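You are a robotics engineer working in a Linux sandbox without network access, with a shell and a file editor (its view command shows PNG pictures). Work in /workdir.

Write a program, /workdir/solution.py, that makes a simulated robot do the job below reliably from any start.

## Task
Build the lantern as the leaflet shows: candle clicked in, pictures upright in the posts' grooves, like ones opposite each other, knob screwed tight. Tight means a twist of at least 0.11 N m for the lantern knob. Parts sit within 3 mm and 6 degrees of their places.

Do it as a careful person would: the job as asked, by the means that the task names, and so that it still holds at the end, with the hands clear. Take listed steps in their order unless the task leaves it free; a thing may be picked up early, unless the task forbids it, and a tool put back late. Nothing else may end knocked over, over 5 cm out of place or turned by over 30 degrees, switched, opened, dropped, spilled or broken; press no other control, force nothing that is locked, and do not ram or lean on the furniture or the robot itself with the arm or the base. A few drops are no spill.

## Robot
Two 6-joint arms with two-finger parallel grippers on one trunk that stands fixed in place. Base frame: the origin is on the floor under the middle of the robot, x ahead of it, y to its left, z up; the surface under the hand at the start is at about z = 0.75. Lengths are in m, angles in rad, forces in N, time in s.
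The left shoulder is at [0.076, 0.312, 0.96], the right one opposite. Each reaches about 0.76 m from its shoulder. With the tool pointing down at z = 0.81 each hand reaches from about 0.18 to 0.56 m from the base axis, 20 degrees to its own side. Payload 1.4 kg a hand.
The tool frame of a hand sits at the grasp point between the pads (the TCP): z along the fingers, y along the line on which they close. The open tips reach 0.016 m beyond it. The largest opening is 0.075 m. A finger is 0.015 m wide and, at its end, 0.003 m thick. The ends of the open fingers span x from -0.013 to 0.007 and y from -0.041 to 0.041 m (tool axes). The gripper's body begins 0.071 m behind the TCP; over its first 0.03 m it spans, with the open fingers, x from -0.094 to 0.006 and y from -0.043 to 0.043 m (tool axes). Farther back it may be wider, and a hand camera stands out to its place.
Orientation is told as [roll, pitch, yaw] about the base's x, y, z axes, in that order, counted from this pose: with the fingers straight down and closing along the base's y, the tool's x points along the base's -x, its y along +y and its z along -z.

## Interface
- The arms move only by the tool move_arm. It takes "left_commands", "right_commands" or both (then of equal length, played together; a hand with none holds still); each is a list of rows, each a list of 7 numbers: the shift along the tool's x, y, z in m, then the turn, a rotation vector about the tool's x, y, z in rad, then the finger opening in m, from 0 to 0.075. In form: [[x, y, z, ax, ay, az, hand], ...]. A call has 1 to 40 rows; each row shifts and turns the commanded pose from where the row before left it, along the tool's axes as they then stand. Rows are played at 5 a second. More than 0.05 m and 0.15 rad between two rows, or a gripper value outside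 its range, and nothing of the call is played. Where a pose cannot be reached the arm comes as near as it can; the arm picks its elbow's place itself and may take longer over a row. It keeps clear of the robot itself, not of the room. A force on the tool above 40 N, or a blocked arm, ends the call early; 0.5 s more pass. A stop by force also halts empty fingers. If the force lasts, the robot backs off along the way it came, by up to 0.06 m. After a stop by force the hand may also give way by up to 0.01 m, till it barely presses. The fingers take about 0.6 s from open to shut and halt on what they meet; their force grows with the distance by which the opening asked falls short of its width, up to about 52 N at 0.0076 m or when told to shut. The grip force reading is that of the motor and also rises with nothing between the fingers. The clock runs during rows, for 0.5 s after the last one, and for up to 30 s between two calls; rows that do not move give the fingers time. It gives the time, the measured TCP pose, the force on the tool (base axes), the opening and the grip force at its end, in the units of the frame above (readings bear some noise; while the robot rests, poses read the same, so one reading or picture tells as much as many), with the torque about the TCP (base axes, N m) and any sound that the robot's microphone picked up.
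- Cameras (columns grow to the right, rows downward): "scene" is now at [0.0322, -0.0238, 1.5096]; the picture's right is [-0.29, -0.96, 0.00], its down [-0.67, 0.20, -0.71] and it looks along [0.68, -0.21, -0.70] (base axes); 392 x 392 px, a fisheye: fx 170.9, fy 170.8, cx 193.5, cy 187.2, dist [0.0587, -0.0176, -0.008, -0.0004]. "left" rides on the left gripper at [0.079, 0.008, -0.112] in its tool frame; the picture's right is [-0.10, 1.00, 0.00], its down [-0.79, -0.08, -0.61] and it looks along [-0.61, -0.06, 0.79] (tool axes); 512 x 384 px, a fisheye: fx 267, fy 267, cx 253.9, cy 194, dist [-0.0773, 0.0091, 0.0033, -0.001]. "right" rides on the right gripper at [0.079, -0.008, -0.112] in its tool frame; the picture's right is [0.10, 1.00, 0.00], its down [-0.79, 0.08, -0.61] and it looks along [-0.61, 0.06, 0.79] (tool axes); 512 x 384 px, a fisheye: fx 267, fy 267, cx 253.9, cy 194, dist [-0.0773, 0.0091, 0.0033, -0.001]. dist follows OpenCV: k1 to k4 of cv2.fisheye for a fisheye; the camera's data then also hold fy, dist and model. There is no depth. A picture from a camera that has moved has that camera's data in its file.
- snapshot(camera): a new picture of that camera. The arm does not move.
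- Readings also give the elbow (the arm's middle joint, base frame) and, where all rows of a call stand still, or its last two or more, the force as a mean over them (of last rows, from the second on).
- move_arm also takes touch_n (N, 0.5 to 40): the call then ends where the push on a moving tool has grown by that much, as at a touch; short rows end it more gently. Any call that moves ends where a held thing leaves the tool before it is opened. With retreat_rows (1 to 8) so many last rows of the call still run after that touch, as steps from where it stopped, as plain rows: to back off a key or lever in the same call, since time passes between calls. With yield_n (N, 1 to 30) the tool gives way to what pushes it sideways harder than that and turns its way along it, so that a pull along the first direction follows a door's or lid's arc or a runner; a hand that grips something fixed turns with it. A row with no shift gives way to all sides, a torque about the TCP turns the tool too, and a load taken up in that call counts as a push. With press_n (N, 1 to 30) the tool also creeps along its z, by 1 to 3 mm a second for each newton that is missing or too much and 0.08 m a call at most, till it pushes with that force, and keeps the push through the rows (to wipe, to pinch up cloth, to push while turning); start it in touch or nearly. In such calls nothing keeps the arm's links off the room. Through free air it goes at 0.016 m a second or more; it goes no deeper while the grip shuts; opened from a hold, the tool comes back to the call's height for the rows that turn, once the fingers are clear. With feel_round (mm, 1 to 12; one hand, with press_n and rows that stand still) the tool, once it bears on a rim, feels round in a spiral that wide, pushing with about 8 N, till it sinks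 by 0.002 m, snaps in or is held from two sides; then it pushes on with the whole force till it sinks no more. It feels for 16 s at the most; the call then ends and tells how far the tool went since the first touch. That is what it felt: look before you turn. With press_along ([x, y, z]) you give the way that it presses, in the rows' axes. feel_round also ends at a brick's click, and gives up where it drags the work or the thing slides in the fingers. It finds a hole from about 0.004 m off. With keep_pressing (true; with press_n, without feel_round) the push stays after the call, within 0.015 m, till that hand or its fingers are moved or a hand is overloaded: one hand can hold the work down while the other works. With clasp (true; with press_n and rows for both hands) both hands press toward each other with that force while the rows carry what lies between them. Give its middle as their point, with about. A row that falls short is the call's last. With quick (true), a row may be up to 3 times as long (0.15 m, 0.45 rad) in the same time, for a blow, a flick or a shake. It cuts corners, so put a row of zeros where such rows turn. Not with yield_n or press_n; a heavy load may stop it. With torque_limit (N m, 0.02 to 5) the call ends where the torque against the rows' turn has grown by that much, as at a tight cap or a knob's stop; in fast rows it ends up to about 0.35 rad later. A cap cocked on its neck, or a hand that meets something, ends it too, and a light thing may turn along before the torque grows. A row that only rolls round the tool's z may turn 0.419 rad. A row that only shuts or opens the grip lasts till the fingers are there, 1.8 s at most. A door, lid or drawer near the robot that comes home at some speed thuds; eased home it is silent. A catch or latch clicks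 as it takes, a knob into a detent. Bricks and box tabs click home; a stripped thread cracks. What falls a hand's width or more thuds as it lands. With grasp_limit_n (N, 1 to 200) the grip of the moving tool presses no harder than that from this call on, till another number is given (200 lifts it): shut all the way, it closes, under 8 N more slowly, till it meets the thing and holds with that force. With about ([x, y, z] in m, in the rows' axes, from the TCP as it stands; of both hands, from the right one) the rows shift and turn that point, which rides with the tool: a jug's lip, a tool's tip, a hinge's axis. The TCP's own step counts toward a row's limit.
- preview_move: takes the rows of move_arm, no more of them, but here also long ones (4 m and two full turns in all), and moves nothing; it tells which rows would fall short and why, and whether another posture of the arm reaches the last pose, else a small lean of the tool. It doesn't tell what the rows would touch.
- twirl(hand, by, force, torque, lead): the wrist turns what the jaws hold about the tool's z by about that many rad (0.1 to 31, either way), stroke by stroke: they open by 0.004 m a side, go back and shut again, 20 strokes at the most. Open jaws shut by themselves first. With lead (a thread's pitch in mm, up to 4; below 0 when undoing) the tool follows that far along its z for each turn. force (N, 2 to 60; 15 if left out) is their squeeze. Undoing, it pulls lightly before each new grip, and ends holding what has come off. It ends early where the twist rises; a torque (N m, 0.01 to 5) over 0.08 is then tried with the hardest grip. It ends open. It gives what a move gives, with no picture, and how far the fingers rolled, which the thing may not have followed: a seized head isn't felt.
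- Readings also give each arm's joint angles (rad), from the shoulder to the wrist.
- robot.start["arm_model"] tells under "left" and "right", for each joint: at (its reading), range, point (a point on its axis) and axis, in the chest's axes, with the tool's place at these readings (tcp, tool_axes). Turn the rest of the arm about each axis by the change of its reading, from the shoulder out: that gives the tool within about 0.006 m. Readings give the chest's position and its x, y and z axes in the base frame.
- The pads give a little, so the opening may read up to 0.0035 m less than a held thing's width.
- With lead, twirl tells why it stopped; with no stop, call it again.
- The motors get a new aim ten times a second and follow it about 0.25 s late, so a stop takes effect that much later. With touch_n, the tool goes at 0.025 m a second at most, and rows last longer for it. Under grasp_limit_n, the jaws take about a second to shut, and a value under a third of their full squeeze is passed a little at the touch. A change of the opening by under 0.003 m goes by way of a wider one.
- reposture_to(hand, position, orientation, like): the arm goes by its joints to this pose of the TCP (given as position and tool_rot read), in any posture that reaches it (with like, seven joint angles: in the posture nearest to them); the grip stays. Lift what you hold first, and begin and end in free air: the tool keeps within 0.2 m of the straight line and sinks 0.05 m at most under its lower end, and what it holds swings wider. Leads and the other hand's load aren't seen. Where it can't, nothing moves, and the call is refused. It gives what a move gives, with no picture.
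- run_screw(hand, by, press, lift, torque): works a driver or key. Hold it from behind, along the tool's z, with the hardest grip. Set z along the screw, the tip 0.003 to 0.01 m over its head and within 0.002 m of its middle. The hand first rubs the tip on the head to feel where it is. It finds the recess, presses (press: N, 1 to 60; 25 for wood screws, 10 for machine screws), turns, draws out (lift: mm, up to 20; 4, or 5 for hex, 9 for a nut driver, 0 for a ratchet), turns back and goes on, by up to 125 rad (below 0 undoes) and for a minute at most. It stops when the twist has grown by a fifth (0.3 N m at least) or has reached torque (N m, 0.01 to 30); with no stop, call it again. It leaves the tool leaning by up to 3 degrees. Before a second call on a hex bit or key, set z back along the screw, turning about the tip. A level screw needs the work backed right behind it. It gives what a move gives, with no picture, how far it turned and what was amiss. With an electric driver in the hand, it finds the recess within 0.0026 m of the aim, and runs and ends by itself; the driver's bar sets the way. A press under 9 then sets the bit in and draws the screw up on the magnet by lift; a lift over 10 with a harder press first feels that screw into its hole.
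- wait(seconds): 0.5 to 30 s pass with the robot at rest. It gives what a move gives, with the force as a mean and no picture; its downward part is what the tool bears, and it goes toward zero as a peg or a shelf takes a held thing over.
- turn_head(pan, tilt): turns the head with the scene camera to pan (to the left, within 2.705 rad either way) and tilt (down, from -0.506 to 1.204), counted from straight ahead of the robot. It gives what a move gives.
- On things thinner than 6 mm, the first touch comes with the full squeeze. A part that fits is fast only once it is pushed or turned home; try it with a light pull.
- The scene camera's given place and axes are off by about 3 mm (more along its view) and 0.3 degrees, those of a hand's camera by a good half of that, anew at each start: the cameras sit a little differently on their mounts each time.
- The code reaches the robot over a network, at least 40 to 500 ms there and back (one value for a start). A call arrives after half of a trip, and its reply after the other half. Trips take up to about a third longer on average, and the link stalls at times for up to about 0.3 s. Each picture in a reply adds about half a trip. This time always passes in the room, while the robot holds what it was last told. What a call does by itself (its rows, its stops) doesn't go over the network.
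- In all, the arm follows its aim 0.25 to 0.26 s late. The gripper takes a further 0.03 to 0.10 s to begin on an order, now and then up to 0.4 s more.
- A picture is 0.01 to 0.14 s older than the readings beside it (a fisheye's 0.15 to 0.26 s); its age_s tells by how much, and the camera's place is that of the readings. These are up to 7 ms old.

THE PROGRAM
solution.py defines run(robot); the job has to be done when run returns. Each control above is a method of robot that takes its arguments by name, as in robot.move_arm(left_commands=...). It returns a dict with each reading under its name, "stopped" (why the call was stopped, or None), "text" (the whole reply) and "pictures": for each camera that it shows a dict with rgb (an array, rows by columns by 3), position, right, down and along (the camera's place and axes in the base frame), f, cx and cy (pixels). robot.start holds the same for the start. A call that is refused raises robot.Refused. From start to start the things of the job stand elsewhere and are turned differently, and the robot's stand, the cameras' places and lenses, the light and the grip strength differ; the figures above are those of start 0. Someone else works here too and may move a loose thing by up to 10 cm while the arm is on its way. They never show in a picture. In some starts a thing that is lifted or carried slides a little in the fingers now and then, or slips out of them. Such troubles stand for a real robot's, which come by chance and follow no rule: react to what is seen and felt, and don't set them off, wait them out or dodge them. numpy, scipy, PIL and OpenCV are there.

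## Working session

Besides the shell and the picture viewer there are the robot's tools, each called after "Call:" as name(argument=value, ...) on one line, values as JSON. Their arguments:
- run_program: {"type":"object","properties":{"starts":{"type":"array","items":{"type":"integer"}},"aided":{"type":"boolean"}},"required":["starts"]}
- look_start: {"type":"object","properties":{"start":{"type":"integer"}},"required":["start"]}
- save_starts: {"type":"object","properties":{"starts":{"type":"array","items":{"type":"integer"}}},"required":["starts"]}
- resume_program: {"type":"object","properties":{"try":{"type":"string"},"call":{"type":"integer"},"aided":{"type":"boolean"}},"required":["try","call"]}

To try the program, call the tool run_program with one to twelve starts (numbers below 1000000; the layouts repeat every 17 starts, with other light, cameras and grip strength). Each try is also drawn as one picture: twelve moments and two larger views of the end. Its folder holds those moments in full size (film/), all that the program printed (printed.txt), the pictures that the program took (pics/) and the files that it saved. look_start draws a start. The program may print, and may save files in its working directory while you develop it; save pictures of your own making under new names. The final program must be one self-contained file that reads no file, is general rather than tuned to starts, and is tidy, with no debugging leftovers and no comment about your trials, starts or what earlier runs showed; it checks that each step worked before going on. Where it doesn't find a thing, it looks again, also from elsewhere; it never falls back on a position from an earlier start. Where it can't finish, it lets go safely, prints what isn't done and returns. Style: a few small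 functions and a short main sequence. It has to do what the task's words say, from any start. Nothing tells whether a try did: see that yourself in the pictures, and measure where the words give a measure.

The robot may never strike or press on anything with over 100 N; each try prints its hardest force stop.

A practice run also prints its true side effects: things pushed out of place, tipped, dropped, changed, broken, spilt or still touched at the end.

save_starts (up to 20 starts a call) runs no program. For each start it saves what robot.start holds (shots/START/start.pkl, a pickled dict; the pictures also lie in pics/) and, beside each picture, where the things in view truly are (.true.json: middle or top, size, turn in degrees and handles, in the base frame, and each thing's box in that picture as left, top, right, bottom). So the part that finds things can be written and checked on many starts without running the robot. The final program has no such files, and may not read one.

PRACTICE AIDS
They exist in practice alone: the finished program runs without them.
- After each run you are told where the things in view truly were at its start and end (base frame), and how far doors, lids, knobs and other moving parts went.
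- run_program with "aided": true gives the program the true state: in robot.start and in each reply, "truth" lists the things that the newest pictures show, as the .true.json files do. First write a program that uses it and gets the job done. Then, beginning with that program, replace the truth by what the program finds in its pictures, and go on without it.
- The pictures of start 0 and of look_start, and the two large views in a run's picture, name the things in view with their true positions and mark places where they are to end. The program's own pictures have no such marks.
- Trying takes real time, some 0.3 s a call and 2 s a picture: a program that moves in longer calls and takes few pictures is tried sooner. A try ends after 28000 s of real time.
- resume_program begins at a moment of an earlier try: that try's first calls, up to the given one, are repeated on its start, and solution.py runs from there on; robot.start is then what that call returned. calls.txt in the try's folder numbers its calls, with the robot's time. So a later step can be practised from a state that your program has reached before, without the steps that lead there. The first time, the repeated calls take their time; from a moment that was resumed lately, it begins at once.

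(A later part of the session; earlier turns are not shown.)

```bash
cd /workdir; cat src/d_world.py src/e_arm.py
```

```text
# ---------------------------------------------------------------- the filter

class Node:
    """A thing with a pose in its parent's axes. Its entries in the filter are small changes of that pose."""
    size = 6

    def __init__(self, world, name, parent=None):
        self.world, self.name, self.parent = world, name, parent
        self.local, self.rest = np.eye(4), UPRIGHT
        self.shape, self.errors = SHAPES.get(name), np.zeros(self.size - 6)
        self.known = self.sighted = False
        self.slot = np.arange(self.size) + len(world.cov)
        world.cov = np.pad(world.cov, (0, self.size))
        world.nodes.append(self)

    @property
    def pose(self):
        return self.local if self.parent is None else self.parent.pose @ self.local

    def rates(self):
        """How the pose moves, in the base frame, with each entry of the filter."""
        J = np.zeros((6, len(self.world.cov))) if self.parent is None else self.parent.rates()
        J[:, self.slot[:6]] += adjoint(self.pose)
        return J

    def set(self, parent, local, cov):
        self.parent, self.local, self.known = parent, local, True
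        self.world.cov[self.slot[:6]] = self.world.cov[:, self.slot[:6]] = 0
        self.loosen(cov)

    def stand(self, foot, rest, cov):
        """Takes the thing to rest on the table: foot is a level pose there, rest the thing's pose in its axes."""
        A, self.rest = adjoint(inv(rest)), rest
        self.set(None, at(*foot[:2, 3], TABLE + 2 * MM, heading(foot)) @ rest, A @ cov @ A.T)

    @property
    def foot(self):
        return self.pose @ inv(self.rest)

    def loosen(self, cov):
        self.world.cov[np.ix_(self.slot[:6], self.slot[:6])] += cov

    def family(self):
        return [self] + [m for n in self.world.nodes if n.parent is self and n.known for m in n.family()]


class World:
    def __init__(self):
        self.nodes, self.cov, self.trial, self.sounds, self.edge = [], np.zeros((0, 0)), [], [], 0.0

    def things(self):
        return [n for n in self.nodes if n.shape and n.known and (n.parent is None or n.parent.known)]

    def state(self):
        return [(n.local, n.errors) for n in self.nodes]

    def move_to(self, state, change):
        for n, (local, errors) in zip(self.nodes, state):
            n.local, n.errors = local @ twist(change[n.slot[:6]]), errors + change[n.slot[6:]]

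    def edges(self, view, node):
        """The node's edge points that show in the view, and how their pixels move with the filter's entries."""
        shape, camera = node.shape, view.camera
        T = inv(camera.pose) @ node.pose
        sight = inv(T)[:3, 3] - shape.points
        front1, front2 = (sight * shape.face1).sum(1) > 0, (sight * shape.face2).sum(1) > 0
        shows = (shape.kind == SHARP) & ((front1 != front2) | (front1 & shape.crease))
        i = np.flatnonzero(shows & usable(view.picture, project(view.picture, put(T, shape.points))))
        i = i[~hidden(camera.pose, put(node.pose, shape.points[i]), self.things())]
        points = shape.points[i]
        uv = project(view.picture, put(T, points))
        slopes = np.stack([project(view.picture, put(T, points + 1e-5 * e)) - uv for e in np.eye(3)], -1) / 1e-5
        normal = unit(np.einsum('nij,nj->ni', slopes, shape.along[i]))[:, ::-1] * [1, -1]
        outward = np.einsum('ni,nij,nj->n', normal, slopes, shape.face1[i] + shape.face2[i])
        rates = np.concatenate([slopes, np.cross(points[:, None], slopes)], -1)
        return dict(uv=uv, normal=normal * np.where(outward < 0, -1, 1)[:, None], share=np.full(len(i), 1 / max(1, shows.sum())),
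                    colour=shape.colour[i], outline=(front1 != front2)[i], height=points[:, 2],
                    rates=rates @ adjoint(inv(node.pose)) @ (node.rates() - camera.rates()))

    def tone(self, view, node):
        """From 0 to 1: do those faces of the node that show have their colours?"""
        shape, skin, T = node.shape, node.shape.skin(view.camera.parent), inv(view.camera.pose) @ node.pose
        front = (unit(inv(T)[:3, 3] - shape.points) * shape.face1).sum(1) > 0.2
        i = np.flatnonzero(skin & front & usable(view.picture, project(view.picture, put(T, shape.points))))
        i = i[~hidden(view.camera.pose, put(node.pose, shape.points[i]), self.things())]
        uv, colours = project(view.picture, put(T, shape.points[i])), shape.colour[i]
        if not node.sighted and set(colours) != set(shape.colour[skin]):
            return 0.0
        tones = [lookup(view.likeness[c], uv[colours == c]).mean() for c in np.unique(colours)]
        return np.sqrt(min(0.2, (max if node.sighted else min)(tones, default=1)) / 0.2)

    def fit(self, view, nodes, needed=np.inf, share=0.15):
        """Fits the nodes to the view and tells how well they match, or None if less than share of them
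        shows. A match of at least needed goes into the filter."""
        def all_edges():
            parts = [self.edges(view, node) for node in nodes]
            return {key: np.concatenate([p[key] for p in parts]) for key in parts[0]}

        state, edges = self.state(), all_edges()
        self.trial = state
        if edges['share'].sum() < share * len(nodes):
            return None
        change, score = view.search(edges, self.cov), 0
        for reach in (3, 2, 2, None):
            self.move_to(state, change)
            edges = all_edges()
            if edges['share'].sum() < share * len(nodes):
                break
            if reach is None:
                tones = [1 if n.parent and n.parent.name in SIDE else self.tone(view, n) for n in nodes]
                score = view.match(edges, edges['uv'][None], 1).mean() * np.mean(tones)
                if nodes[0].name in ROUND and not nodes[0].sighted and view.camera.parent:
                    score *= min(1, np.mean(np.abs(view.offsets(edges, 3)[0]) < 0.8) / 0.65)
                break
            offsets, plain = view.offsets(edges, reach)
            weights = plain ** 2 / (1 + (4 * offsets / reach) ** 2)
            weights *= 4 / (1 + weights.sum() / 40)
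            A = np.einsum('ni,nij->nj', edges['normal'], edges['rates'])
            cov = self.cov @ inv(np.eye(len(self.cov)) + (A.T * weights) @ A @ self.cov)
            change = cov @ (A.T * weights) @ (offsets + A @ change)
        self.trial = self.state()
        if score >= needed:
            self.cov = (cov + cov.T) / 2
        else:
            self.move_to(state, 0 * change)
        return score

    def follow(self, view, node, cov):
        """Allows for a move of about cov, if the node matches the view clearly better after one."""
        before, still = self.cov.copy(), self.fit(view, [node])
        if still is not None:
            node.loosen(cov)
            needed = max(still + 0.07, SEEN[node.name])
            if (self.fit(view, [node], needed) or 0) < needed:
                self.cov = before

    def spots(self, view, node, rest, count):
        """Places on the table where the view shows patches of the node's colours, in their sizes."""
        others = [t for t in self.things() if t not in node.family() and t.name != 'rack']
        skin, merit = node.shape.skin(view.camera.parent) & (node.shape.colour != hues('wax')), 1
        for colour in np.unique(node.shape.colour[skin]):
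            points = put(rest, node.shape.points[node.shape.colour == colour])
            grid = table_grid(TABLE + 2 * MM + np.median(put(rest, node.shape.points[skin & (node.shape.colour == colour)])[:, 2]))
            uv = project(view.picture, put(inv(view.camera.pose), grid))
            taken = hidden(view.camera.pose, grid.reshape(-1, 3), others, 5 * MM).reshape(uv.shape[:2])
            likeness = lookup(view.likeness[colour], uv) * (usable(view.picture, uv) & ~taken & (grid[..., 0] > self.edge))
            radius = np.ptp(points[:, 0]) / 2 / (5 * MM)
            span = np.arange(-int(1.5 * radius + 6), int(1.5 * radius + 6) + 1)
            out = np.hypot(span[:, None], span)
            patch, ring = out < radius, np.abs(out - max(5, 1.5 * radius + 2)) < 1.5
            around = cv2.dilate(likeness, np.uint8(ring)) if radius < 4 else cv2.filter2D(likeness, -1, ring / ring.sum())
            merit = merit * (cv2.filter2D(likeness, -1, patch / patch.sum()) + 0.01) * (1 - around)
        peaks = merit == ndimage.maximum_filter(merit, 9)
        return grid[peaks][np.argsort(-merit[peaks])[:count], :2]


def gap(bodies, obstacles, least=0.03):
    """The least distance between the bodies and the obstacles (shapes with poses), up to least."""
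    for (shape, T), (other, U) in itertools.product(bodies, obstacles):
        V = inv(U) @ T
        if other.distance(put(V, shape.middle[None]))[0] < shape.radius + least:
            least = min(least, other.distance(put(V, shape.points[::3])).min(), shape.distance(put(inv(V), other.points[::3])).min())
    return least


def hidden(camera, points, things, margin=-0.2 * MM):
    """Which points the things hide from a camera at this pose."""
    lost, eye = np.zeros(len(points), bool), camera[:3, 3]
    rays, ranges = unit(points - eye), norm(points - eye, axis=1)
    for thing in (t for t in things if t.name != 'robot'):
        T, radius = thing.pose, thing.shape.radius + margin
        middle = put(T, thing.shape.middle) - eye
        depth = rays @ middle
        near = ~lost & (middle @ middle - depth ** 2 < radius ** 2) & (depth - radius < ranges)
        if near.any():
            T = inv(T)
            lost[near] = thing.shape.hides(put(T, eye), put(T, points[near]), 1.8 * MM if thing.name in SIDE else margin)
    return lost


# ---------------------------------------------------------------- the arms

BAND = np.array([6, 17, 12, 12, 11, 11]) * 1e-3      # friction holds a joint this far from its aim (rad)
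STIFFNESS = np.array([80, 80, 80, 10, 10, 10.0])     # N m per rad
SLACK = spread(0.7, 0.7, 0.7, 0.25, 0.25, 0.25)
BACK = at(z=-45 * MM)                # where the tool waits before a grip and after it


class Arm(Node):
    """An arm's true tool pose: its readings, with joint offsets, sag and a shift that the filter learns."""
    size = 21

    def __init__(self, world, robot, name):
        super().__init__(world, name)
        self.robot, self.side, self.q = robot, SIDE[name], np.zeros(6)
        self.set(None, np.eye(4), SLACK)
        self.errors[6:12] = 0, 0.001, 0.001, 0.012, 0.012, 0
        sigmas = np.r_[np.array([0.7, 1, 1.5, 2.5, 2.5, 2.5]) * DEG, 0, 0.002, 0.003, 0.006, 0.006, 0.003, 0.01, 0.004, 0.005]
        world.cov[self.slot[6:], self.slot[6:]] = sigmas ** 2
        self.camera = Node(world, name + ' camera')
        mount = at(0.079, 0.0077 * self.side, -0.1122, (90 + 5.6 * self.side) * DEG) @ turn(0, -37.73 * DEG)
        self.camera.set(self, mount, spread(1.2, 1.2, 1.2, 0.2, 0.2, 0.2))
        picture = robot.start['pictures'][name]
        self.camera.grey = table_colour(picture)
        self.read(robot.start)
        self.camera_to_tool = inv(picture_pose(picture)) @ forward(self.side, self.q)[0]
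        self.aim, self.grip = self.q, OPEN
        self.centre, self.way = np.zeros(6), np.zeros(6)

    def bearing(self, point):
        return np.arctan2(point[1] - 0.3 * self.side, point[0] - 0.06)

    def load(self, q):
        """The torque of the arm's own weight on each joint."""
        T, points, axes = forward(self.side, q)
        centres = np.array([points[1:3].mean(0), points[2:4].mean(0), points[3], points[4], put(T, [-0.03, 0, -0.1])])
        weights = np.outer([1.2, 1.0, 0.4, 0.4, 0.8], [0, 0, -9.8])
        return np.array([np.cross(centres - points[j], weights)[np.clip(j - 1, 0, 4):].sum(0) @ axes[j] for j in range(6)])

    def truly(self, q, load):
        T, points, axes = forward(self.side, q + self.errors[:6] + self.errors[6:12] * load)
        return at(*self.errors[12:]) @ T @ self.local, np.c_[np.cross(points, axes), axes].T

    @property
    def pose(self):
        return self.truly(self.q, self.weight)[0]

    def rates(self):
        J, screws = super().rates(), self.truly(self.q, self.weight)[1]
        J[:, self.slot[6:]] = np.c_[screws, screws * self.weight, np.eye(6)[:, :3]]
        return J

    def joints_for(self, T):
        """The joint readings at which the tool truly has the pose T."""
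        q = backward(self.side, at(*-self.errors[12:]) @ T @ inv(self.local))
        return q - self.errors[:6] - self.errors[6:12] * self.load(q)

    def note(self, reading):
        """Takes a new tool pose from the readings. The play in the joints changes as they move."""
        q = backward(self.side, reading)
        kept, slot = np.exp(-np.abs(q - self.q).max() / 0.1), self.slot[:6]
        self.world.cov[slot] *= kept
        self.world.cov[:, slot] *= kept
        self.loosen((1 - kept ** 2) * SLACK)
        self.local, self.q, self.weight = twist(kept * untwist(self.local)), q, self.load(q)

    def read(self, reply):
        T = at(*reply[self.name + '_position'])
        T[:3, :3] = Rotation.from_euler('xyz', reply[self.name + '_tool_rot']).as_matrix()
        self.note(T @ DOWN)
        self.opening, self.torque = reply[self.name + '_opening'], reply[self.name + '_torque'][2]
        self.shape = hand_shape(round(self.opening / MM))
        self.world.sounds += re.findall('snap|pop', reply.get('text', '').partition('heard')[2])

    def sync(self):
        """Gives the arm its aim anew, since the rows' small errors add up."""
        T = forward(self.side, self.aim)[0] @ DOWN
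        with contextlib.suppress(self.robot.Refused):
            self.read(self.robot.reposture_to(hand=self.name, position=T[:3, 3].tolist(), like=np.insert(self.aim, 2, 0).tolist(),
                                              orientation=Rotation.from_matrix(T[:3, :3]).as_euler('xyz').tolist()))

    def rows(self, aims):
        """Rows of move_arm that take the arm's aim through these joint angles."""
        rows, last = [], self.aim
        for aim in aims:
            step = untwist(inv(forward(self.side, last)[0]) @ forward(self.side, aim)[0])
            count = int(max(norm(step[:3]) / 0.04, norm(step[3:]) / 0.12)) + 1
            poses = [forward(self.side, q)[0] for q in np.linspace(last, aim, count + 1)]
            rows += [[*untwist(inv(a) @ b).tolist(), self.grip] for a, b in zip(poses, poses[1:])]
            last = aim
        return rows

    def play(self, aims, rest=1, **options):
        """Takes the aim through these joint angles. A stop is a failure; if it is for the other arm, that is given more room."""
        rows = self.rows(aims) + [[0] * 6 + [self.grip]] * rest
        for first in range(0, len(rows), 40):
            reply = self.robot.move_arm(**{self.name + '_commands': rows[first:first + 40]}, **options)
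            self.read(reply)
            if reply['stopped'] or 'out of reach' in reply['text']:
                self.world.elbow_room += 20 * MM * ('other arm' in reply['text'])
                self.aim = self.q
                self.sync()
                raise Failed(f"the {self.name} arm was stopped: {reply['stopped'] or 'out of reach'}")
        self.aim = aims[-1] if len(aims) else self.aim

    def learn(self, miss):
        self.centre = np.clip(self.centre + 0.4 * miss, -0.02, 0.02)

    def give(self, q, point, force):
        """How far the joints give way when the point that rides with the tool pushes with this force."""
        T, points, axes = forward(self.side, q)
        return np.cross(axes, put(T, point) - points) @ force / STIFFNESS

    def move(self, path, free=True, push=0.0):
        """Takes the joints through these readings, aiming past each by the friction of its joint, and pushing down (N)."""
        q, aim, aims, moved = self.q, self.aim, [], np.zeros(6, bool)
        for target in path:
            moves = np.abs(target - q) > 2e-3
            self.way, q, moved = np.where(moves, np.sign(target - q), self.way), np.where(moves, target, q), moved | moves
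            aims.append(np.where(moved, target + self.centre + self.way * BAND + self.give(target, np.zeros(3), [0, 0, -push]), aim))
        far = np.abs(q - self.q) > 0.04
        self.play(aims)
        if free:
            self.learn(far * (path[-1] - self.q))

    def line(self, *poses, step=8 * MM, free=True, push=0.0):
        """Moves the tool straight through these true poses."""
        path = []
        for start, T in zip((self.pose, *poses), poses):
            shift = untwist(inv(start) @ T)
            count = int(max(norm(shift[:3]), 0.2 * norm(shift[3:])) / step) + 1
            path += [self.joints_for(start @ twist(shift * k / count)) for k in range(1, count + 1)]
        self.move(path, free, push)

    def settle(self, T, point, tolerance=1 * MM, tries=4):
        """Brings the point that rides with the tool to where the pose T has it. The joints stick over
        small moves, so each try backs off a little and comes in again from above."""
        for _ in range(tries):
            miss = put(self.pose, point) - put(T, point)
            if norm(miss * [1, 1, 0.5]) < tolerance and norm(untwist(inv(T) @ self.pose)[3:]) < tolerance / 0.07:
                return
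            q = self.joints_for(T)
            descent = q - self.joints_for(at(z=5 * MM) @ T)
            self.way = np.where(descent < -1e-3, -1, 1)
            run_up, aim = self.way * np.maximum(np.abs(descent), 0.6 * BAND), q + self.centre + self.way * BAND
            back = aim - run_up - 2 * self.way * BAND
            self.play([back, back, aim - run_up, aim - run_up / 2, aim])
            self.learn(q - self.q)

    def press(self, point, *stages, rows=5):
        """Each stage is a pose and a force: the arm aims as far beyond the pose as makes the point
        that rides with the tool push with that force. Whether that did its work is for the caller to see."""
        aims = [self.aim]
        for T, force in stages:
            q = self.joints_for(T)
            give = self.give(q, point, force)
            aims += list(np.linspace(aims[-1], q + self.centre + give + np.clip(give, -BAND, BAND), rows + 1)[1:])
        with contextlib.suppress(Failed):
            self.play(aims[1:])

    def relax(self):
        """Aims at where the arm stands, so that it pushes on nothing."""
        self.play([self.q + self.centre])

    def withdraw(self):
        """Draws the hand back along its fingers, as far as the joints let it."""
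        poses = [self.pose @ twist(untwist(BACK) * k / 6) for k in range(1, 7)]
        self.line(self.pose, *itertools.takewhile(lambda T: leeway(self.joints_for(T)) > 0.04, poses))

    def fingers(self, opening, limit=200):
        self.grip = float(opening)
        self.play([], rest=3, grasp_limit_n=limit)
```

```bash
cd /workdir; cat src/f_bench.py
```

```text
# ---------------------------------------------------------------- finding things and getting about

PINCH = at(-2 * MM, 0, 7 * MM)       # the middle of the pads, in the tool's axes
ELBOW_ROOM = 35 * MM                 # the robot keeps its hands this much farther apart than their shapes ask


def in_fingers(part, *sigmas):
    """Covariance of a held part's pose from its standard errors about the pads, in the tool's axes."""
    A = adjoint(inv(part.local) @ PINCH)
    return A @ spread(*sigmas) @ A.T


def strain(q):
    """How awkward a posture is."""
    return np.inf if leeway(q) < 0.03 else 0.15 / (leeway(q) + 0.05) + 0.15 / (q[2] - 0.3) ** 2 + 0.3 * (q[4] - np.pi / 2) ** 2 + 0.05 * q[5] ** 2


def missing(views, things):
    """Do the views show none of the things, though one of them should have shown?"""
    seen = [view.seen.get(thing) for view in views for thing in things]
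    return False in seen and not any(seen)


class Bench(World):
    """The table with the kit on it, the robot at it, and what is known of both."""

    def __init__(self, robot):
        super().__init__()
        self.robot, self.body, self.head, self.leaflet = robot, Node(self, 'robot'), Node(self, 'scene'), Node(self, 'leaflet')
        self.body.known, self.elbow_room, self.tried = True, ELBOW_ROOM, collections.Counter()
        self.arms = [Arm(self, robot, name) for name in SIDE]
        self.rack, self.base, self.candle, self.frame, self.large, self.small, self.knob = (
            Node(self, name) for name in ('rack', 'base', 'candle', 'top frame', 'large roof', 'small roof', 'knob'))
        self.posts = [Node(self, 'post') for _ in range(4)]
        self.panels = [Node(self, kind + ' panel') for kind in ('blossom', 'fish', 'fish', 'blossom')]

    def other(self, arm):
        return self.arms[arm is self.arms[0]]

    def snapshot(self, camera):
        name = camera.name.split()[0]
        picture = self.robot.snapshot(camera=name)['pictures'][name]
        if camera is self.head:
            camera.local, camera.grey = picture_pose(picture), table_colour(picture)
        else:
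            camera.parent.note(picture_pose(picture) @ camera.parent.camera_to_tool)
        return View(picture, camera)

    def look(self, arm):
        """Fits the things near the arm's camera to a new picture; view.seen tells which were where they should be."""
        view = self.snapshot(arm.camera)
        near = [t for t in self.things() if t.name in SEEN and norm((t.pose - arm.camera.pose)[:3, 3]) < 0.45]
        view.seen = {}
        for thing in sorted(near, key=lambda t: list(SEEN).index(t.name)):
            if thing.parent is self.rack and not self.rack.sighted:
                continue
            thing.loosen(spread(0.05, 0.05, 0.05, 0.03, 0.03, 0.03))
            if thing.parent in self.arms and not (thing.parent is arm and thing in self.panels):     # that one shows edge on
                self.follow(view, thing, in_fingers(thing, 6, 0.2, 6, 0.3, 12, 0.3))
            score = self.fit(view, [thing], SEEN[thing.name]) if thing.sighted else self.fit(view, thing.family(), SEEN[thing.name], 0.4)
            if score is not None:
                view.seen[thing] = score >= SEEN[thing.name]
                thing.sighted |= view.seen[thing]
        arm.sighted |= any(view.seen.values())
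        return view

    def expect(self, arm, things):
        """Makes sure that one of the things is where it should be; a second look allows for the arm being off."""
        if missing([self.look(arm)], things):
            arm.loosen(spread(5, 5, 5, 1, 1, 1))
            if missing([self.look(arm)], things):
                raise Failed(f'the {things[0].name} is not where it was')

    def candidates(self, view, part, rests=(UPRIGHT,)):
        """The ways in which the view may show the part on the table, the best first: match, foot and rest."""
        before, found = (part.parent, part.local, part.rest, part.known, self.cov.copy()), []
        for rest in rests:
            wide = max(6, np.ptp(put(rest, part.shape.points)[:, 0]) / MM / 10)
            yaws = np.arange(0, 360, 30 if part is self.rack else 20) if part is self.rack or rest is not UPRIGHT else (
                [0] if part.name in ROUND else np.arange(0, 90, 22.5))
            middle = put(rest, part.shape.points[part.shape.skin(view.camera.parent)][-1]) * (part is self.candle)
            for spot, yaw in itertools.product(self.spots(view, part, rest, 4 if part.name in ROUND else 2), yaws):
                part.stand(at(*spot, 0, yaw * DEG) @ at(*-middle), rest, spread(wide, wide, 2, *[LEAN.get(part.name, 1)] * 2, 9))
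                score, pose = self.fit(view, part.family(), share=0.4), self.trial[self.nodes.index(part)][0]
                found += [(score, pose @ inv(rest), rest)] if score else []
        part.parent, part.local, part.rest, part.known, self.cov = before
        found.sort(key=lambda f: -f[0])
        return [f for i, f in enumerate(found) if all(norm((f[1] - g[1])[:2, 3]) > 0.03 for g in found[:i])]

    def obstacles(self, arm, without=()):
        """What the hand must keep clear of; by more, as long as it has not seen how true its readings are."""
        return [(t.shape.grown(self.elbow_room if t in self.arms else 0 if arm.sighted or t is self.body else 25 * MM), t.pose)
                for t in self.things() if t not in arm.family() and t not in without]

    def bodies(self, arm, T):
        """The hand and what it holds, with the tool at the pose T."""
        held = [(t.shape, T @ inv(arm.pose) @ t.pose) for t in arm.family()[1:] if t.shape]
        return [(hand_shape(round(max(arm.grip, arm.opening) / MM)), T)] + held

    def route(self, arm, T):
        """Joint angles along a clear way to the pose T, if one is found: ways grow from both ends, by chance, till two can be joined."""
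        start, goal, obstacles = arm.q, arm.joints_for(T), self.obstacles(arm)
        if leeway(goal) < 0:
            raise Failed(f'the {arm.name} arm does not reach far enough')

        def room(q):
            return gap(self.bodies(arm, arm.truly(q, arm.weight)[0]), obstacles, 16 * MM)

        def leg(a, b):
            return np.linspace(a, b, int(np.abs((b - a) * [1, 1, 1, 0.7, 0.6, 0.4]).max() / 0.025) + 2)[1:]

        def clear(a, b):
            return all(room(q) > min(15 * MM, *(g - 1.5 * MM + 0.03 * norm(q - end) for end, g in ends)) for q in RNG.permutation(leg(a, b)))

        ends, ways = [(start, room(start)), (goal, room(goal))], ([[start]], [[goal]])
        for attempt in range(600):
            mine, theirs = ways[attempt % 2], ways[1 - attempt % 2]
            way = mine[int(len(mine) * RNG.random() ** 2)]
            if attempt:
                shift = RNG.normal([0, 0, 0.05], min(0.005 * attempt, 0.06))
                way = way + [arm.joints_for(at(*shift) @ arm.truly(way[-1], arm.weight)[0])]
                if leeway(way[-1]) < 0 or not clear(way[-2], way[-1]):
                    continue
                mine.append(way)
            for other in (theirs[0], theirs[-1]):
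                if clear(way[-1], other[-1]):
                    stops = (way + other[::-1])[::-1 if attempt % 2 else 1]
                    return np.concatenate([[a, *leg(a, b)[::-2][::-1]] for a, b in zip(stops, stops[1:])])[1:]

    def travel(self, arm, T, insist=True):
        """Takes the tool to the pose T; where it must, the other arm makes room."""
        path = self.route(arm, T)
        if path is None and insist:
            self.park(self.other(arm))
            path = self.route(arm, T)
        if path is None:
            raise Failed(f'the {arm.name} arm finds no clear way')
        arm.move(path)
        arm.sync()

    def park(self, arm):
        arm.grip = arm.grip if len(arm.family()) > 2 else OPEN
        T = tool(0.2, 0.56 * arm.side, 1.0, 1.0 * arm.side, 0.3)
        if norm((arm.pose - T)[:3, 3]) > 0.03:
            self.travel(arm, T, insist=False)

    def viewpoints(self, arm, point, tilt, swing, avoid):
        """Clear tool poses from which the camera sees the point: near it, and about at this tilt and swing."""
        options, obstacles = [], self.obstacles(arm) + list(avoid)
        blinds = [t for t in self.things() if t not in arm.family() and t.shape.distance(put(inv(t.pose), [point]))[0] > 15 * MM]
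        for t, s in itertools.product(np.arange(-10, 51, 10) * DEG, np.arange(-90, 91, 15) * DEG):
            turned = tool(0, 0, 0, arm.bearing(point) + s, t)
            for distance, (u, v) in itertools.product(np.arange(0.19, 0.4, 0.03), ((0, -0.3), (0, -0.6), (0.55, -0.3), (-0.55, -0.3))):
                T = at(*point - put(turned @ arm.camera.local, distance * unit(np.array([u, v, 1])))) @ turned
                options.append((strain(backward(arm.side, T)) + 20 * distance + 3 * (u * u + (v + 0.3) ** 2)
                                + 3 * (t - tilt) ** 2 + 3 * (s - swing) ** 2, T))
        for cost, T in sorted(options, key=lambda o: o[0]):
            if (cost < np.inf and T[2, 3] > TABLE + 0.1 and all(gap([(hand_shape(75), T)], [o]) >= 0.02 for o in obstacles[::-1])
                    and leeway(arm.joints_for(T)) > 0.03 and not hidden(T @ arm.camera.local, point[None], blinds)[0]):
                yield T

    def face(self, arm, point, tilt=10 * DEG, swing=0.0, avoid=()):
        """Points the arm's camera at the point and looks."""
        arm.grip = OPEN
        for T in itertools.islice(self.viewpoints(arm, np.array(point), tilt, swing, avoid), 0, 12, 3):
            try:
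                self.travel(arm, T, insist=False)
                return self.look(arm)
            except Failed as trouble:
                print(trouble)
        raise Failed(f'the {arm.name} camera finds no place to look from')

    def guesses(self, part, rests):
        """Where to look for a part: where it was, where the head camera may show it, then all over the table."""
        if part.known:
            yield put(part.pose, part.shape.middle)
        for arm in self.arms:
            self.park(arm)
        for _, foot, _ in self.candidates(self.snapshot(self.head), part, rests)[:3]:
            yield put(foot, [0, 0, 0.02])
        yield from np.array([(self.edge + x, y, TABLE + 0.02) for x in (0.3, 0.1) for y in np.arange(0.5, -0.6, -0.2)])

    def look_at(self, place, swing=0.0):
        """Looks at this place with the nearer free hand."""
        arm = min(self.arms, key=lambda a: (len(a.family()) > 2, -a.side * place[1]))
        if norm(self.other(arm).pose[:2, 3] - place[:2]) < 0.25:
            self.park(self.other(arm))
        return self.face(arm, place, swing=swing * arm.side)

    def spot(self, view, part, rests=(UPRIGHT,), near=None):
        """Takes the part to be where it matches the view best, if it matches anywhere (or near this place)."""
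        before, part.sighted = heading(part.pose), False
        for score, foot, rest in self.candidates(view, part, rests):
            if score >= SEEN[part.name] and (near is None or norm(foot[:2, 3] - near[:2]) < 0.18):
                if part is self.base:
                    foot = foot @ turn(2, before - heading(foot) - wrap(before - heading(foot), np.pi / 2))
                part.stand(foot, rest, spread(6, 6, 2 if rest is UPRIGHT else 4, *[LEAN.get(part.name, 1)] * 2, 4))
                return True

    def locate(self, part, rests=(UPRIGHT,)):
        """Makes sure with a hand camera where the part is: a new find counts once a second view bears it out."""
        for place in self.guesses(part, rests):
            with contextlib.suppress(Failed):
                for swing in (0, -0.6, 0.3):
                    view = self.look_at(place, swing)
                    if view.seen.get(part):
                        return
                    if not self.spot(view, part, rests, place):
                        break
                    place = put(part.pose, part.shape.middle)
        raise Failed(f'the {part.name} is not to be seen')

    def shade(self, view, part, points):
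        """The logarithm of the colour at those of the part's points that show, else nan."""
        points = put(part.pose, points * MM)
        uv = project(view.picture, put(inv(view.camera.pose), points))
        shows = usable(view.picture, uv) & ~hidden(view.camera.pose, points, self.things())
        return np.where(shows[:, None], lookup(view.log, uv), np.nan)

    def grooves(self, view, post):
        """For each face of the post: how much the view speaks for a dark groove down its middle."""
        for k in range(4):
            face = turn(2, k * np.pi / 2)
            lines = [put(face, [(8.3, y, z) for z in range(25, 105, 2)]) for y in (-5, 0, 5)]
            one, middle, two = (self.shade(view, post, line)[:, 0] for line in lines)
            sight = unit(put(inv(post.pose @ face), view.camera.pose[:3, 3])[:2])
            yield np.nansum((np.minimum(one, two) - middle).clip(-0.1, 0.3) - 0.1) * (sight[0] > 0.6)

    def read_rack(self):
        """Looks which way the posts' grooves face, from as many sides as that takes, and which picture each panel bears."""
        arm, dark, blue, points = self.arms[0], 0, [], [put(self.rack.pose, [x, -0.06, 0.07]) for x in (-0.1, 0.03, -0.02)]
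        face = np.array([(x, y, z) for x in range(-30, 31, 6) for y in (-1.8, 1.8) for z in range(30, 95, 6)])
        for k, direction in enumerate((-20, -30, -65, 0, -90, -20, -140, 20, -60, -120)):
            view = self.face(arm, points[k], swing=direction * DEG - arm.bearing(points[k]))
            dark += np.array([np.fromiter(self.grooves(view, post), float) * bool(view.seen.get(post)) for post in self.posts])
            blue.append([self.shade(view, panel, face) @ [0, -1, 1] for panel in self.panels])
            turns = dark + np.roll(dark, -1, axis=1)
            lead = np.diff(np.sort(turns))[:, -1]
            if k >= 2:
                if lead.min() > 7:
                    break
                points.append(put(self.posts[lead.argmin()].pose, [0, 0, 0.065]))
        for post, best in zip(self.posts, turns.argmax(1)):
            post.shape = SHAPES['post']
            post.set(self.rack, at(*post.local[:3, 3], best * np.pi / 2), spread(1, 1, 0.5, 0.7, 0.7, 0.4))
        for rank, i in enumerate(np.argsort(np.nanmedian(blue, axis=(0, 2)))):
            self.panels[i].name = 'fish panel' if rank < 2 else 'blossom panel'
            self.panels[i].shape = SHAPES[self.panels[i].name]

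    def overview(self):
        """Finds the larger things in the head camera's picture, and the near edge of the table."""
        view = self.table_view = self.snapshot(self.head)
        grid = table_grid()[:60, 100:160]
        light = lookup(view.log[..., 1], project(view.picture, put(inv(self.head.pose), grid)))
        self.edge = grid[np.argmax(np.median(np.diff(light, axis=0), axis=1)), 0, 0]
        for i, (post, panel) in enumerate(zip(self.posts, self.panels)):
            post.shape = SHAPES['plain post']
            post.set(self.rack, at(0.052 * i - 0.100, -0.085, 0.008), spread(0.7, 0.7, 0.5, 0.7, 0.7, 0.4))
            panel.set(self.rack, at(0.052 * i - 0.102, 0.04, 0.006, np.pi / 2), spread(1.5, 0.7, 0.5, 2, 0.3, 1))
        for part in (self.rack, self.base, self.frame, self.large, self.small, self.knob, self.candle):
            self.spot(view, part)
            self.leaflet.local, self.leaflet.known = at(*self.rack.pose[:2, 3], TABLE), self.rack.known

    def unevenness(self, points):
        """By how much the colours differ in which the overview shows these points."""
        uv = project(self.table_view.picture, put(inv(self.head.pose), points))
        return np.ptp(lookup(self.table_view.log, uv), axis=0).max()

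    def survey(self):
        """Finds all parts: from the head first, then from close by."""
        for arm in self.arms:
            arm.sync()
            self.park(arm)
        self.robot.turn_head(pan=-0.15, tilt=1.0)
        self.overview()
        self.locate(self.base)
        self.face(self.arms[int(self.base.pose[1, 3] >= 0)], self.base.pose[:3, 3])
        self.locate(self.rack)
        self.read_rack()
        for part in (self.frame, self.large, self.small, self.knob, self.candle):
            if not part.sighted:
                self.locate(part)
```

```bash
cd /workdir; sed -n 1,250p src/g_build.py
```

```text
# ---------------------------------------------------------------- taking and putting down

# floor: lowest height of the fingertips on the part, width: between them (mm); step: turn between its grips,
# alike: turn after which it fits its seat again (degrees); entry: height over the seat at which it meets it,
# clear: height at which it is free all round (mm); push: force that takes it home (N).
# A close fit is started askew: the part leans by cock (degrees), so that its corner (mm) dips in first,
# this far short of its place (mm), and is dragged (N) till that corner meets the walls.
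Kind = collections.namedtuple('Kind', 'floor width step alike entry clear push corner cock short drag',
                              defaults=[(0, 0, 0), 0, 0, 0])
PANEL = Kind(80, 3, 180, 180, 100.5, 112, 3)
KINDS = {'base': Kind(22.5, 41, 15, 90, 0, 0, 0), 'candle': Kind(15.5, 34, 15, 15, 9.5, 10, 18),
         'post': Kind(88, 16, 90, 360, 11, 11, 3, (3.4, 3.4, 0), 7, 2.5, 1),
         'blossom panel': PANEL, 'fish panel': PANEL, 'top frame': Kind(50, 13.6, 90, 90, 11.5, 15, 6),
         'large roof': Kind(23.5, 34, 90, 90, 42, 78, 3, (-7, -7, 22), -4, 2, 0.5),
         'small roof': Kind(19.5, 26, 90, 90, 10, 42, 3, (-7, -7, 18), -4, 2, 0.5),
         'knob': Kind(10.5, 28, 15, 15, 13.5, 14, 2)}


def grip_pose(kind, yaw, tilt, lean=0):
    """The tool's pose in the axes of a part that it holds."""
    height = kind.floor + 8.5 * (np.cos(tilt * DEG) + abs(np.sin(tilt * DEG)))
    return tool(0, 0, height * MM, yaw * DEG, 0) @ turn(0, lean * DEG) @ turn(1, -tilt * DEG) @ inv(PINCH)


def near_trunk(T):
    """Would the robot refuse this tool pose, for having the hand's body low and close to its trunk?"""
    return T[2, 3] < 0.84 and put(T, np.c_[box(100, 120, -44), [-70] * 4] * MM)[:, 0].min() < 0.171


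def has_hold(arm, part):
    """Do the shut fingers stand as far apart as the part is wide?"""
    width = KINDS[part.name].width * MM
    return max(0.5 * MM, width - 7 * MM) < arm.opening < width + 3 * MM


class Seat:
    """Where a part belongs: a pose in a thing's axes, or on the table; posts are those that take the part."""

    def __init__(self, holder, local, posts=()):
        self.holder, self.local, self.posts = holder, local, posts

    @property
    def pose(self):
        T = self.local if self.holder is None else self.holder.pose @ self.local
        if len(self.posts) < 4:
            return T
        tops = np.array([put(inv(T) @ post.pose, [0, 0, 0.12])[:2] @ [1, 1j] for post in self.posts])
        return T @ at(tops.mean().real, tops.mean().imag, 0, np.angle(-((tops - tops.mean()) ** 4).sum()) / 4)

    def over(self, part, height):
        """The tool pose that has the held part this many mm over the seat."""
        return self.pose @ at(z=height * MM) @ inv(part.local)

    def miss(self, part):
        """The part's place in the seat's axes, in mm."""
        return (inv(self.pose) @ part.pose)[:3, 3] / MM


class Carrier(Bench):
    """Takes parts and stands them on the table."""

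    def holds(self, arm, part, pose, lift, leans, cramped):
        """The grips (yaw and tilt) with which the arm can hold the part at this pose, with their cost and lean.
        For a cramped place more grips are weighed, even those that may brush a neighbour."""
        kind, found, obstacles = KINDS[part.name], {}, self.obstacles(arm, [self.other(arm), *part.family()])
        hand, any_way = hand_shape(round(kind.width + 22)), kind.step < 90
        yaws = range(0, 360, 5 if cramped and any_way else kind.step)
        tilts = range(-10, 61, 5) if cramped else range(0, 51, 10 if any_way else 5)
        for yaw, tilt, lean in itertools.product(yaws, tilts, leans):
            T = pose @ grip_pose(kind, yaw, tilt, lean)
            if (yaw, tilt) in found and found[yaw, tilt][0] < 3 or leeway(backward(arm.side, T)) < -0.3 or near_trunk(T):
                continue
            cost = max(strain(arm.joints_for(U)) for U in (T, T @ BACK, at(z=lift) @ T)) + abs(lean) / 2 + ((tilt - 25) / 30) ** 2
            room = gap([(hand, T), (hand, T @ BACK)], obstacles, 12 * MM) / MM if cost < np.inf else -np.inf
            if room > (-3 if cramped else 1.5):
                found[yaw, tilt] = min(found.get((yaw, tilt), (np.inf,)), (cost + 4 / max(room, 1.5) + max(0, 1.5 - room), lean))
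        return found

    def plan(self, part, pose, cramped=False):
        """The best way to get the part to the pose: cost, arm, grip (yaw and tilt), its lean, and the part's turn in its seat."""
        kind, options = KINDS[part.name], []
        for arm in self.arms:
            takes = self.holds(arm, part, part.pose, 25 * MM, (0, 3, -3, 6, -6, 9, -9) if kind is PANEL else (0,), cramped)
            puts = takes and self.holds(arm, part, pose, (kind.clear + 12) * MM, (0,), cramped)
            crossing = arm.side * (pose[1, 3] - part.pose[1, 3]) > 0.03 and part is not self.base
            options += [(takes[a][0] + puts[b][0] + 1.5 * crossing + 10 * cramped + self.tried[part, arm, a], arm, a, takes[a][1], b[0] - a[0])
                        for a in takes for b in puts if a[1] == b[1] and (b[0] - a[0]) % kind.alike == 0]
        if not options and not cramped:
            return self.plan(part, pose, cramped=True)
        return min(options, key=lambda o: o[0], default=(np.inf, None, None, None, None))

    def take(self, part, seat):
        """Grips the part so that it can go to the seat, and lifts it. If it comes to a second time, another grip is favoured."""
        _, arm, angles, lean, spin = self.plan(part, seat.pose)
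        if arm is None:
            raise Failed(f'no grip takes the {part.name} to its place')
        kind = KINDS[part.name]
        grip, leaning = grip_pose(kind, *angles), grip_pose(kind, *angles, lean)
        self.tried[part, arm, angles] += 0.5
        if gap([(hand_shape(75), part.pose @ leaning @ BACK)], [(hand_shape(75), self.other(arm).pose)], 0.08) < 0.08:
            self.park(self.other(arm))
        arm.grip = (kind.width + 22) * MM
        self.travel(arm, part.pose @ leaning @ BACK)
        for offset in (at(z=-20 * MM), np.eye(4)):
            self.expect(arm, [part, self.rack] if part.parent is self.rack else [part])
            arm.line(part.pose @ leaning @ offset)
        arm.settle(part.pose @ leaning, PINCH[:3, 3], 1.2 * MM)
        arm.fingers(0)
        if not has_hold(arm, part):
            arm.fingers((kind.width + 22) * MM)
            arm.withdraw()
            raise Failed(f'the fingers missed the {part.name}')
        seat.local = seat.local @ turn(2, spin * DEG)
        self.lift(part, arm, grip)

    def lift(self, part, arm, grip):
        """Lifts the gripped part. A post that takes the rack along is put back."""
        origin, start = Seat(part.parent, part.local), arm.pose
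        top = at(z=(25 if origin.holder in (None, self.rack) else KINDS[part.name].clear + 12) * MM) @ start
        part.set(arm, inv(grip), spread(0, 0, 0, 0, 0, 10 * (part is self.base)))
        part.loosen(in_fingers(part, 1.5, 0.3, 1.5, 0.7, 2, 0.7))
        arm.line(top, free=False)
        self.rack.loosen(spread(2, 2, 0, 0, 0, 0.7) * (origin.holder is self.rack))
        if missing(self.check_hold(part), [self.rack]) and origin.holder is self.rack and part in self.posts:
            arm.line(start, free=False)
            if arm.pose[2, 3] < start[2, 3] + 5 * MM:
                self.release(part, origin)
                raise Failed('the post sticks in the rack')
            arm.line(top, free=False)

    def check_hold(self, part, watched=False):
        """Sees how the part sits in the fingers, even if it has slid. Of a panel only the other hand's camera can tell that."""
        if not has_hold(part.parent, part):
            raise Failed(f'the {part.name} has slipped out')
        blind = part in self.panels and not watched
        for slide in (1, 5):
            part.loosen(in_fingers(part, 1, 0.1, 1, 0.2, 2, 0.2) * (0 if blind else slide ** 2))
            views = [self.look(arm) for arm in (self.other(part.parent), part.parent)[not watched:]]
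            if blind or not missing(views, [part]):
                return views
        raise Failed(f'the {part.name} does not show in the fingers')

    def release(self, part, seat):
        """Lets go of the part and draws the hand back."""
        arm, foot = part.parent, part.pose
        arm.relax()
        arm.fingers((KINDS[part.name].width + 20) * MM)
        if seat.holder:
            part.set(seat.holder, seat.local, spread(1, 1, 1, 0.7, 0.7, 2))
        else:
            part.stand(foot, UPRIGHT, spread(4, 4, 2, 0.1, 0.1, 3))
        arm.withdraw()

    def set_down(self, part, seat):
        """Stands the held part on the table."""
        arm = part.parent
        self.travel(arm, seat.over(part, 15))
        with contextlib.suppress(Failed):
            self.check_hold(part)
        arm.settle(seat.over(part, 8), part.local[:3, 3], 1.5 * MM, 2)
        arm.line(seat.over(part, -8), free=False)
        self.release(part, seat)
        if not self.look(arm).seen.get(part):
            self.locate(part)


# ---------------------------------------------------------------- putting in

TRIES = 14
# A panel enters the grooves from the side, while it reaches down to this height over its seat (mm): one edge
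# pushes a post back and sweeps over its face till the post drops onto it; then the other edge does the same.
# The stops on the way: mm along the panel, mm outward, and degrees by which the other edge is swung out.
LATCH_HEIGHT = 86
LATCH_STOPS = [(-9, 2, 12), (0.5, 3.5, 12), (0.5, -4, 12), (9.5, 0, 12), (9.5, 0, 3), (0, 0, 3), (0, -4, 0), (0, 3.5, 0)]


def scatter(attempt, pitch=0.45):
    """A small shift of the aim, which spirals out from try to try, by steps of about the pitch (mm)."""
    return at(*pitch * MM * np.sqrt(attempt % TRIES) * np.array([np.cos(2.4 * attempt), np.sin(2.4 * attempt)]))


def askew(part, seat, side, height, short=1.0):
    """The tool pose that has the part leaning to this side, with its corner this many mm over the rim."""
    kind = KINDS[part.name]
    corner, (x, y) = at(*np.r_[side, 1] * kind.corner * MM), side * kind.cock * DEG
    place = at(*-short * side * kind.short * MM, (kind.entry + height) * MM)
    return seat.pose @ place @ corner @ turn(1, x) @ turn(0, -y) @ inv(part.local @ corner)


def swung(part, seat, end, along, out, angle, height=LATCH_HEIGHT):
    """The tool pose that has a panel at one of LATCH_STOPS, with this end (1 or -1) leading."""
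    outward = np.sign(seat.local[:2, 3] @ seat.local[:2, 1])
    edge = at(end * (41.5 + along) * MM, outward * out * MM, height * MM, -end * outward * angle * DEG)
    return seat.pose @ edge @ at(-end * 41.5 * MM) @ inv(part.local)


class Builder(Carrier):
    """Puts parts in their seats."""

    def easiest(self, part, choices, poses, extra=lambda choice: 0):
        """The choices in the order of how well the hand that holds the part gets to their poses."""
        arm, obstacles = part.parent, self.obstacles(part.parent, [self.other(part.parent)])
        return sorted(choices, key=lambda choice: extra(choice) + max(
            min(strain(arm.joints_for(T)), 9) + 9 * (gap(self.bodies(arm, T)[:1], obstacles) < 3 * MM) for T in poses(choice)))

    def sides(self, part, seat):
        """The sides to which the part can be dragged, the best first: away from the shoulder it slides most easily."""
        inward = unit(put(inv(seat.pose), [0.06, 0.3 * part.parent.side, 0])[:2])
        return self.easiest(part, CORNERS, lambda side: [askew(part, seat, side, 0)], lambda side: 3 * side @ inward)

    def ends(self, part, seat):
        return self.easiest(part, (1, -1), lambda end: [swung(part, seat, end, *LATCH_STOPS[0], h) for h in (LATCH_HEIGHT, 120)])

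    def watch(self, part, seat, swing=0.0):
        """Points the free hand's camera at the seat, clear of the other hand's way."""
        arm, kind = part.parent, KINDS[part.name]
        poses = [seat.over(part, h) for h in (kind.clear + 12, kind.entry / 2, 0)]
        if kind is PANEL:
            poses.append(swung(part, seat, self.ends(part, seat)[0], *LATCH_STOPS[0]))
            swing = swing / 2 + np.clip(wrap(heading(seat.pose) + np.pi / 2 - self.other(arm).bearing(seat.pose[:3, 3]), np.pi), -0.3, 0.3)
        else:
            poses += [askew(part, seat, side, 3) for side in self.sides(part, seat)[:2]]
        way = [(self.bodies(arm, T)[0][0].grown(self.elbow_room), T) for T in poses] + self.bodies(arm, poses[0])
        try:
            view = self.face(self.other(arm), put(seat.pose, [0, 0, (kind.entry + kind.corner[2]) * MM]), 20 * DEG, swing, way)
        except Failed:
            return self.park(self.other(arm))
        if not any(view.seen.get(thing) for thing in seat.holder.family()):
            self.locate(self.base)
            self.park(self.other(arm))

    def observe(self, part):
        """Looks with both cameras, allowing for the lantern having given way to a touch."""
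        self.base.loosen(spread(2, 2, 0, 0, 0, 1.5))
        if missing(self.check_hold(part, watched=True), self.base.family()):
            raise Failed('the lantern is not where it was')

    def align(self, part, target, tolerance=1.1 * MM):
        """Brings the held part to where target() has the tool, as both hand cameras see it."""
        arm, corner = part.parent, np.multiply(KINDS[part.name].corner, [0, 0, MM])
        arm.line(at(z=3 * MM) @ target())
        for _ in range(3):
            arm.settle(target(), put(part.local, corner), tolerance, 3)
            self.observe(part)
            if norm((put(part.pose, corner) - put(target() @ part.local, corner))[:2]) < 1.2 * tolerance:
                return

    def sunk(self, part, seat):
```

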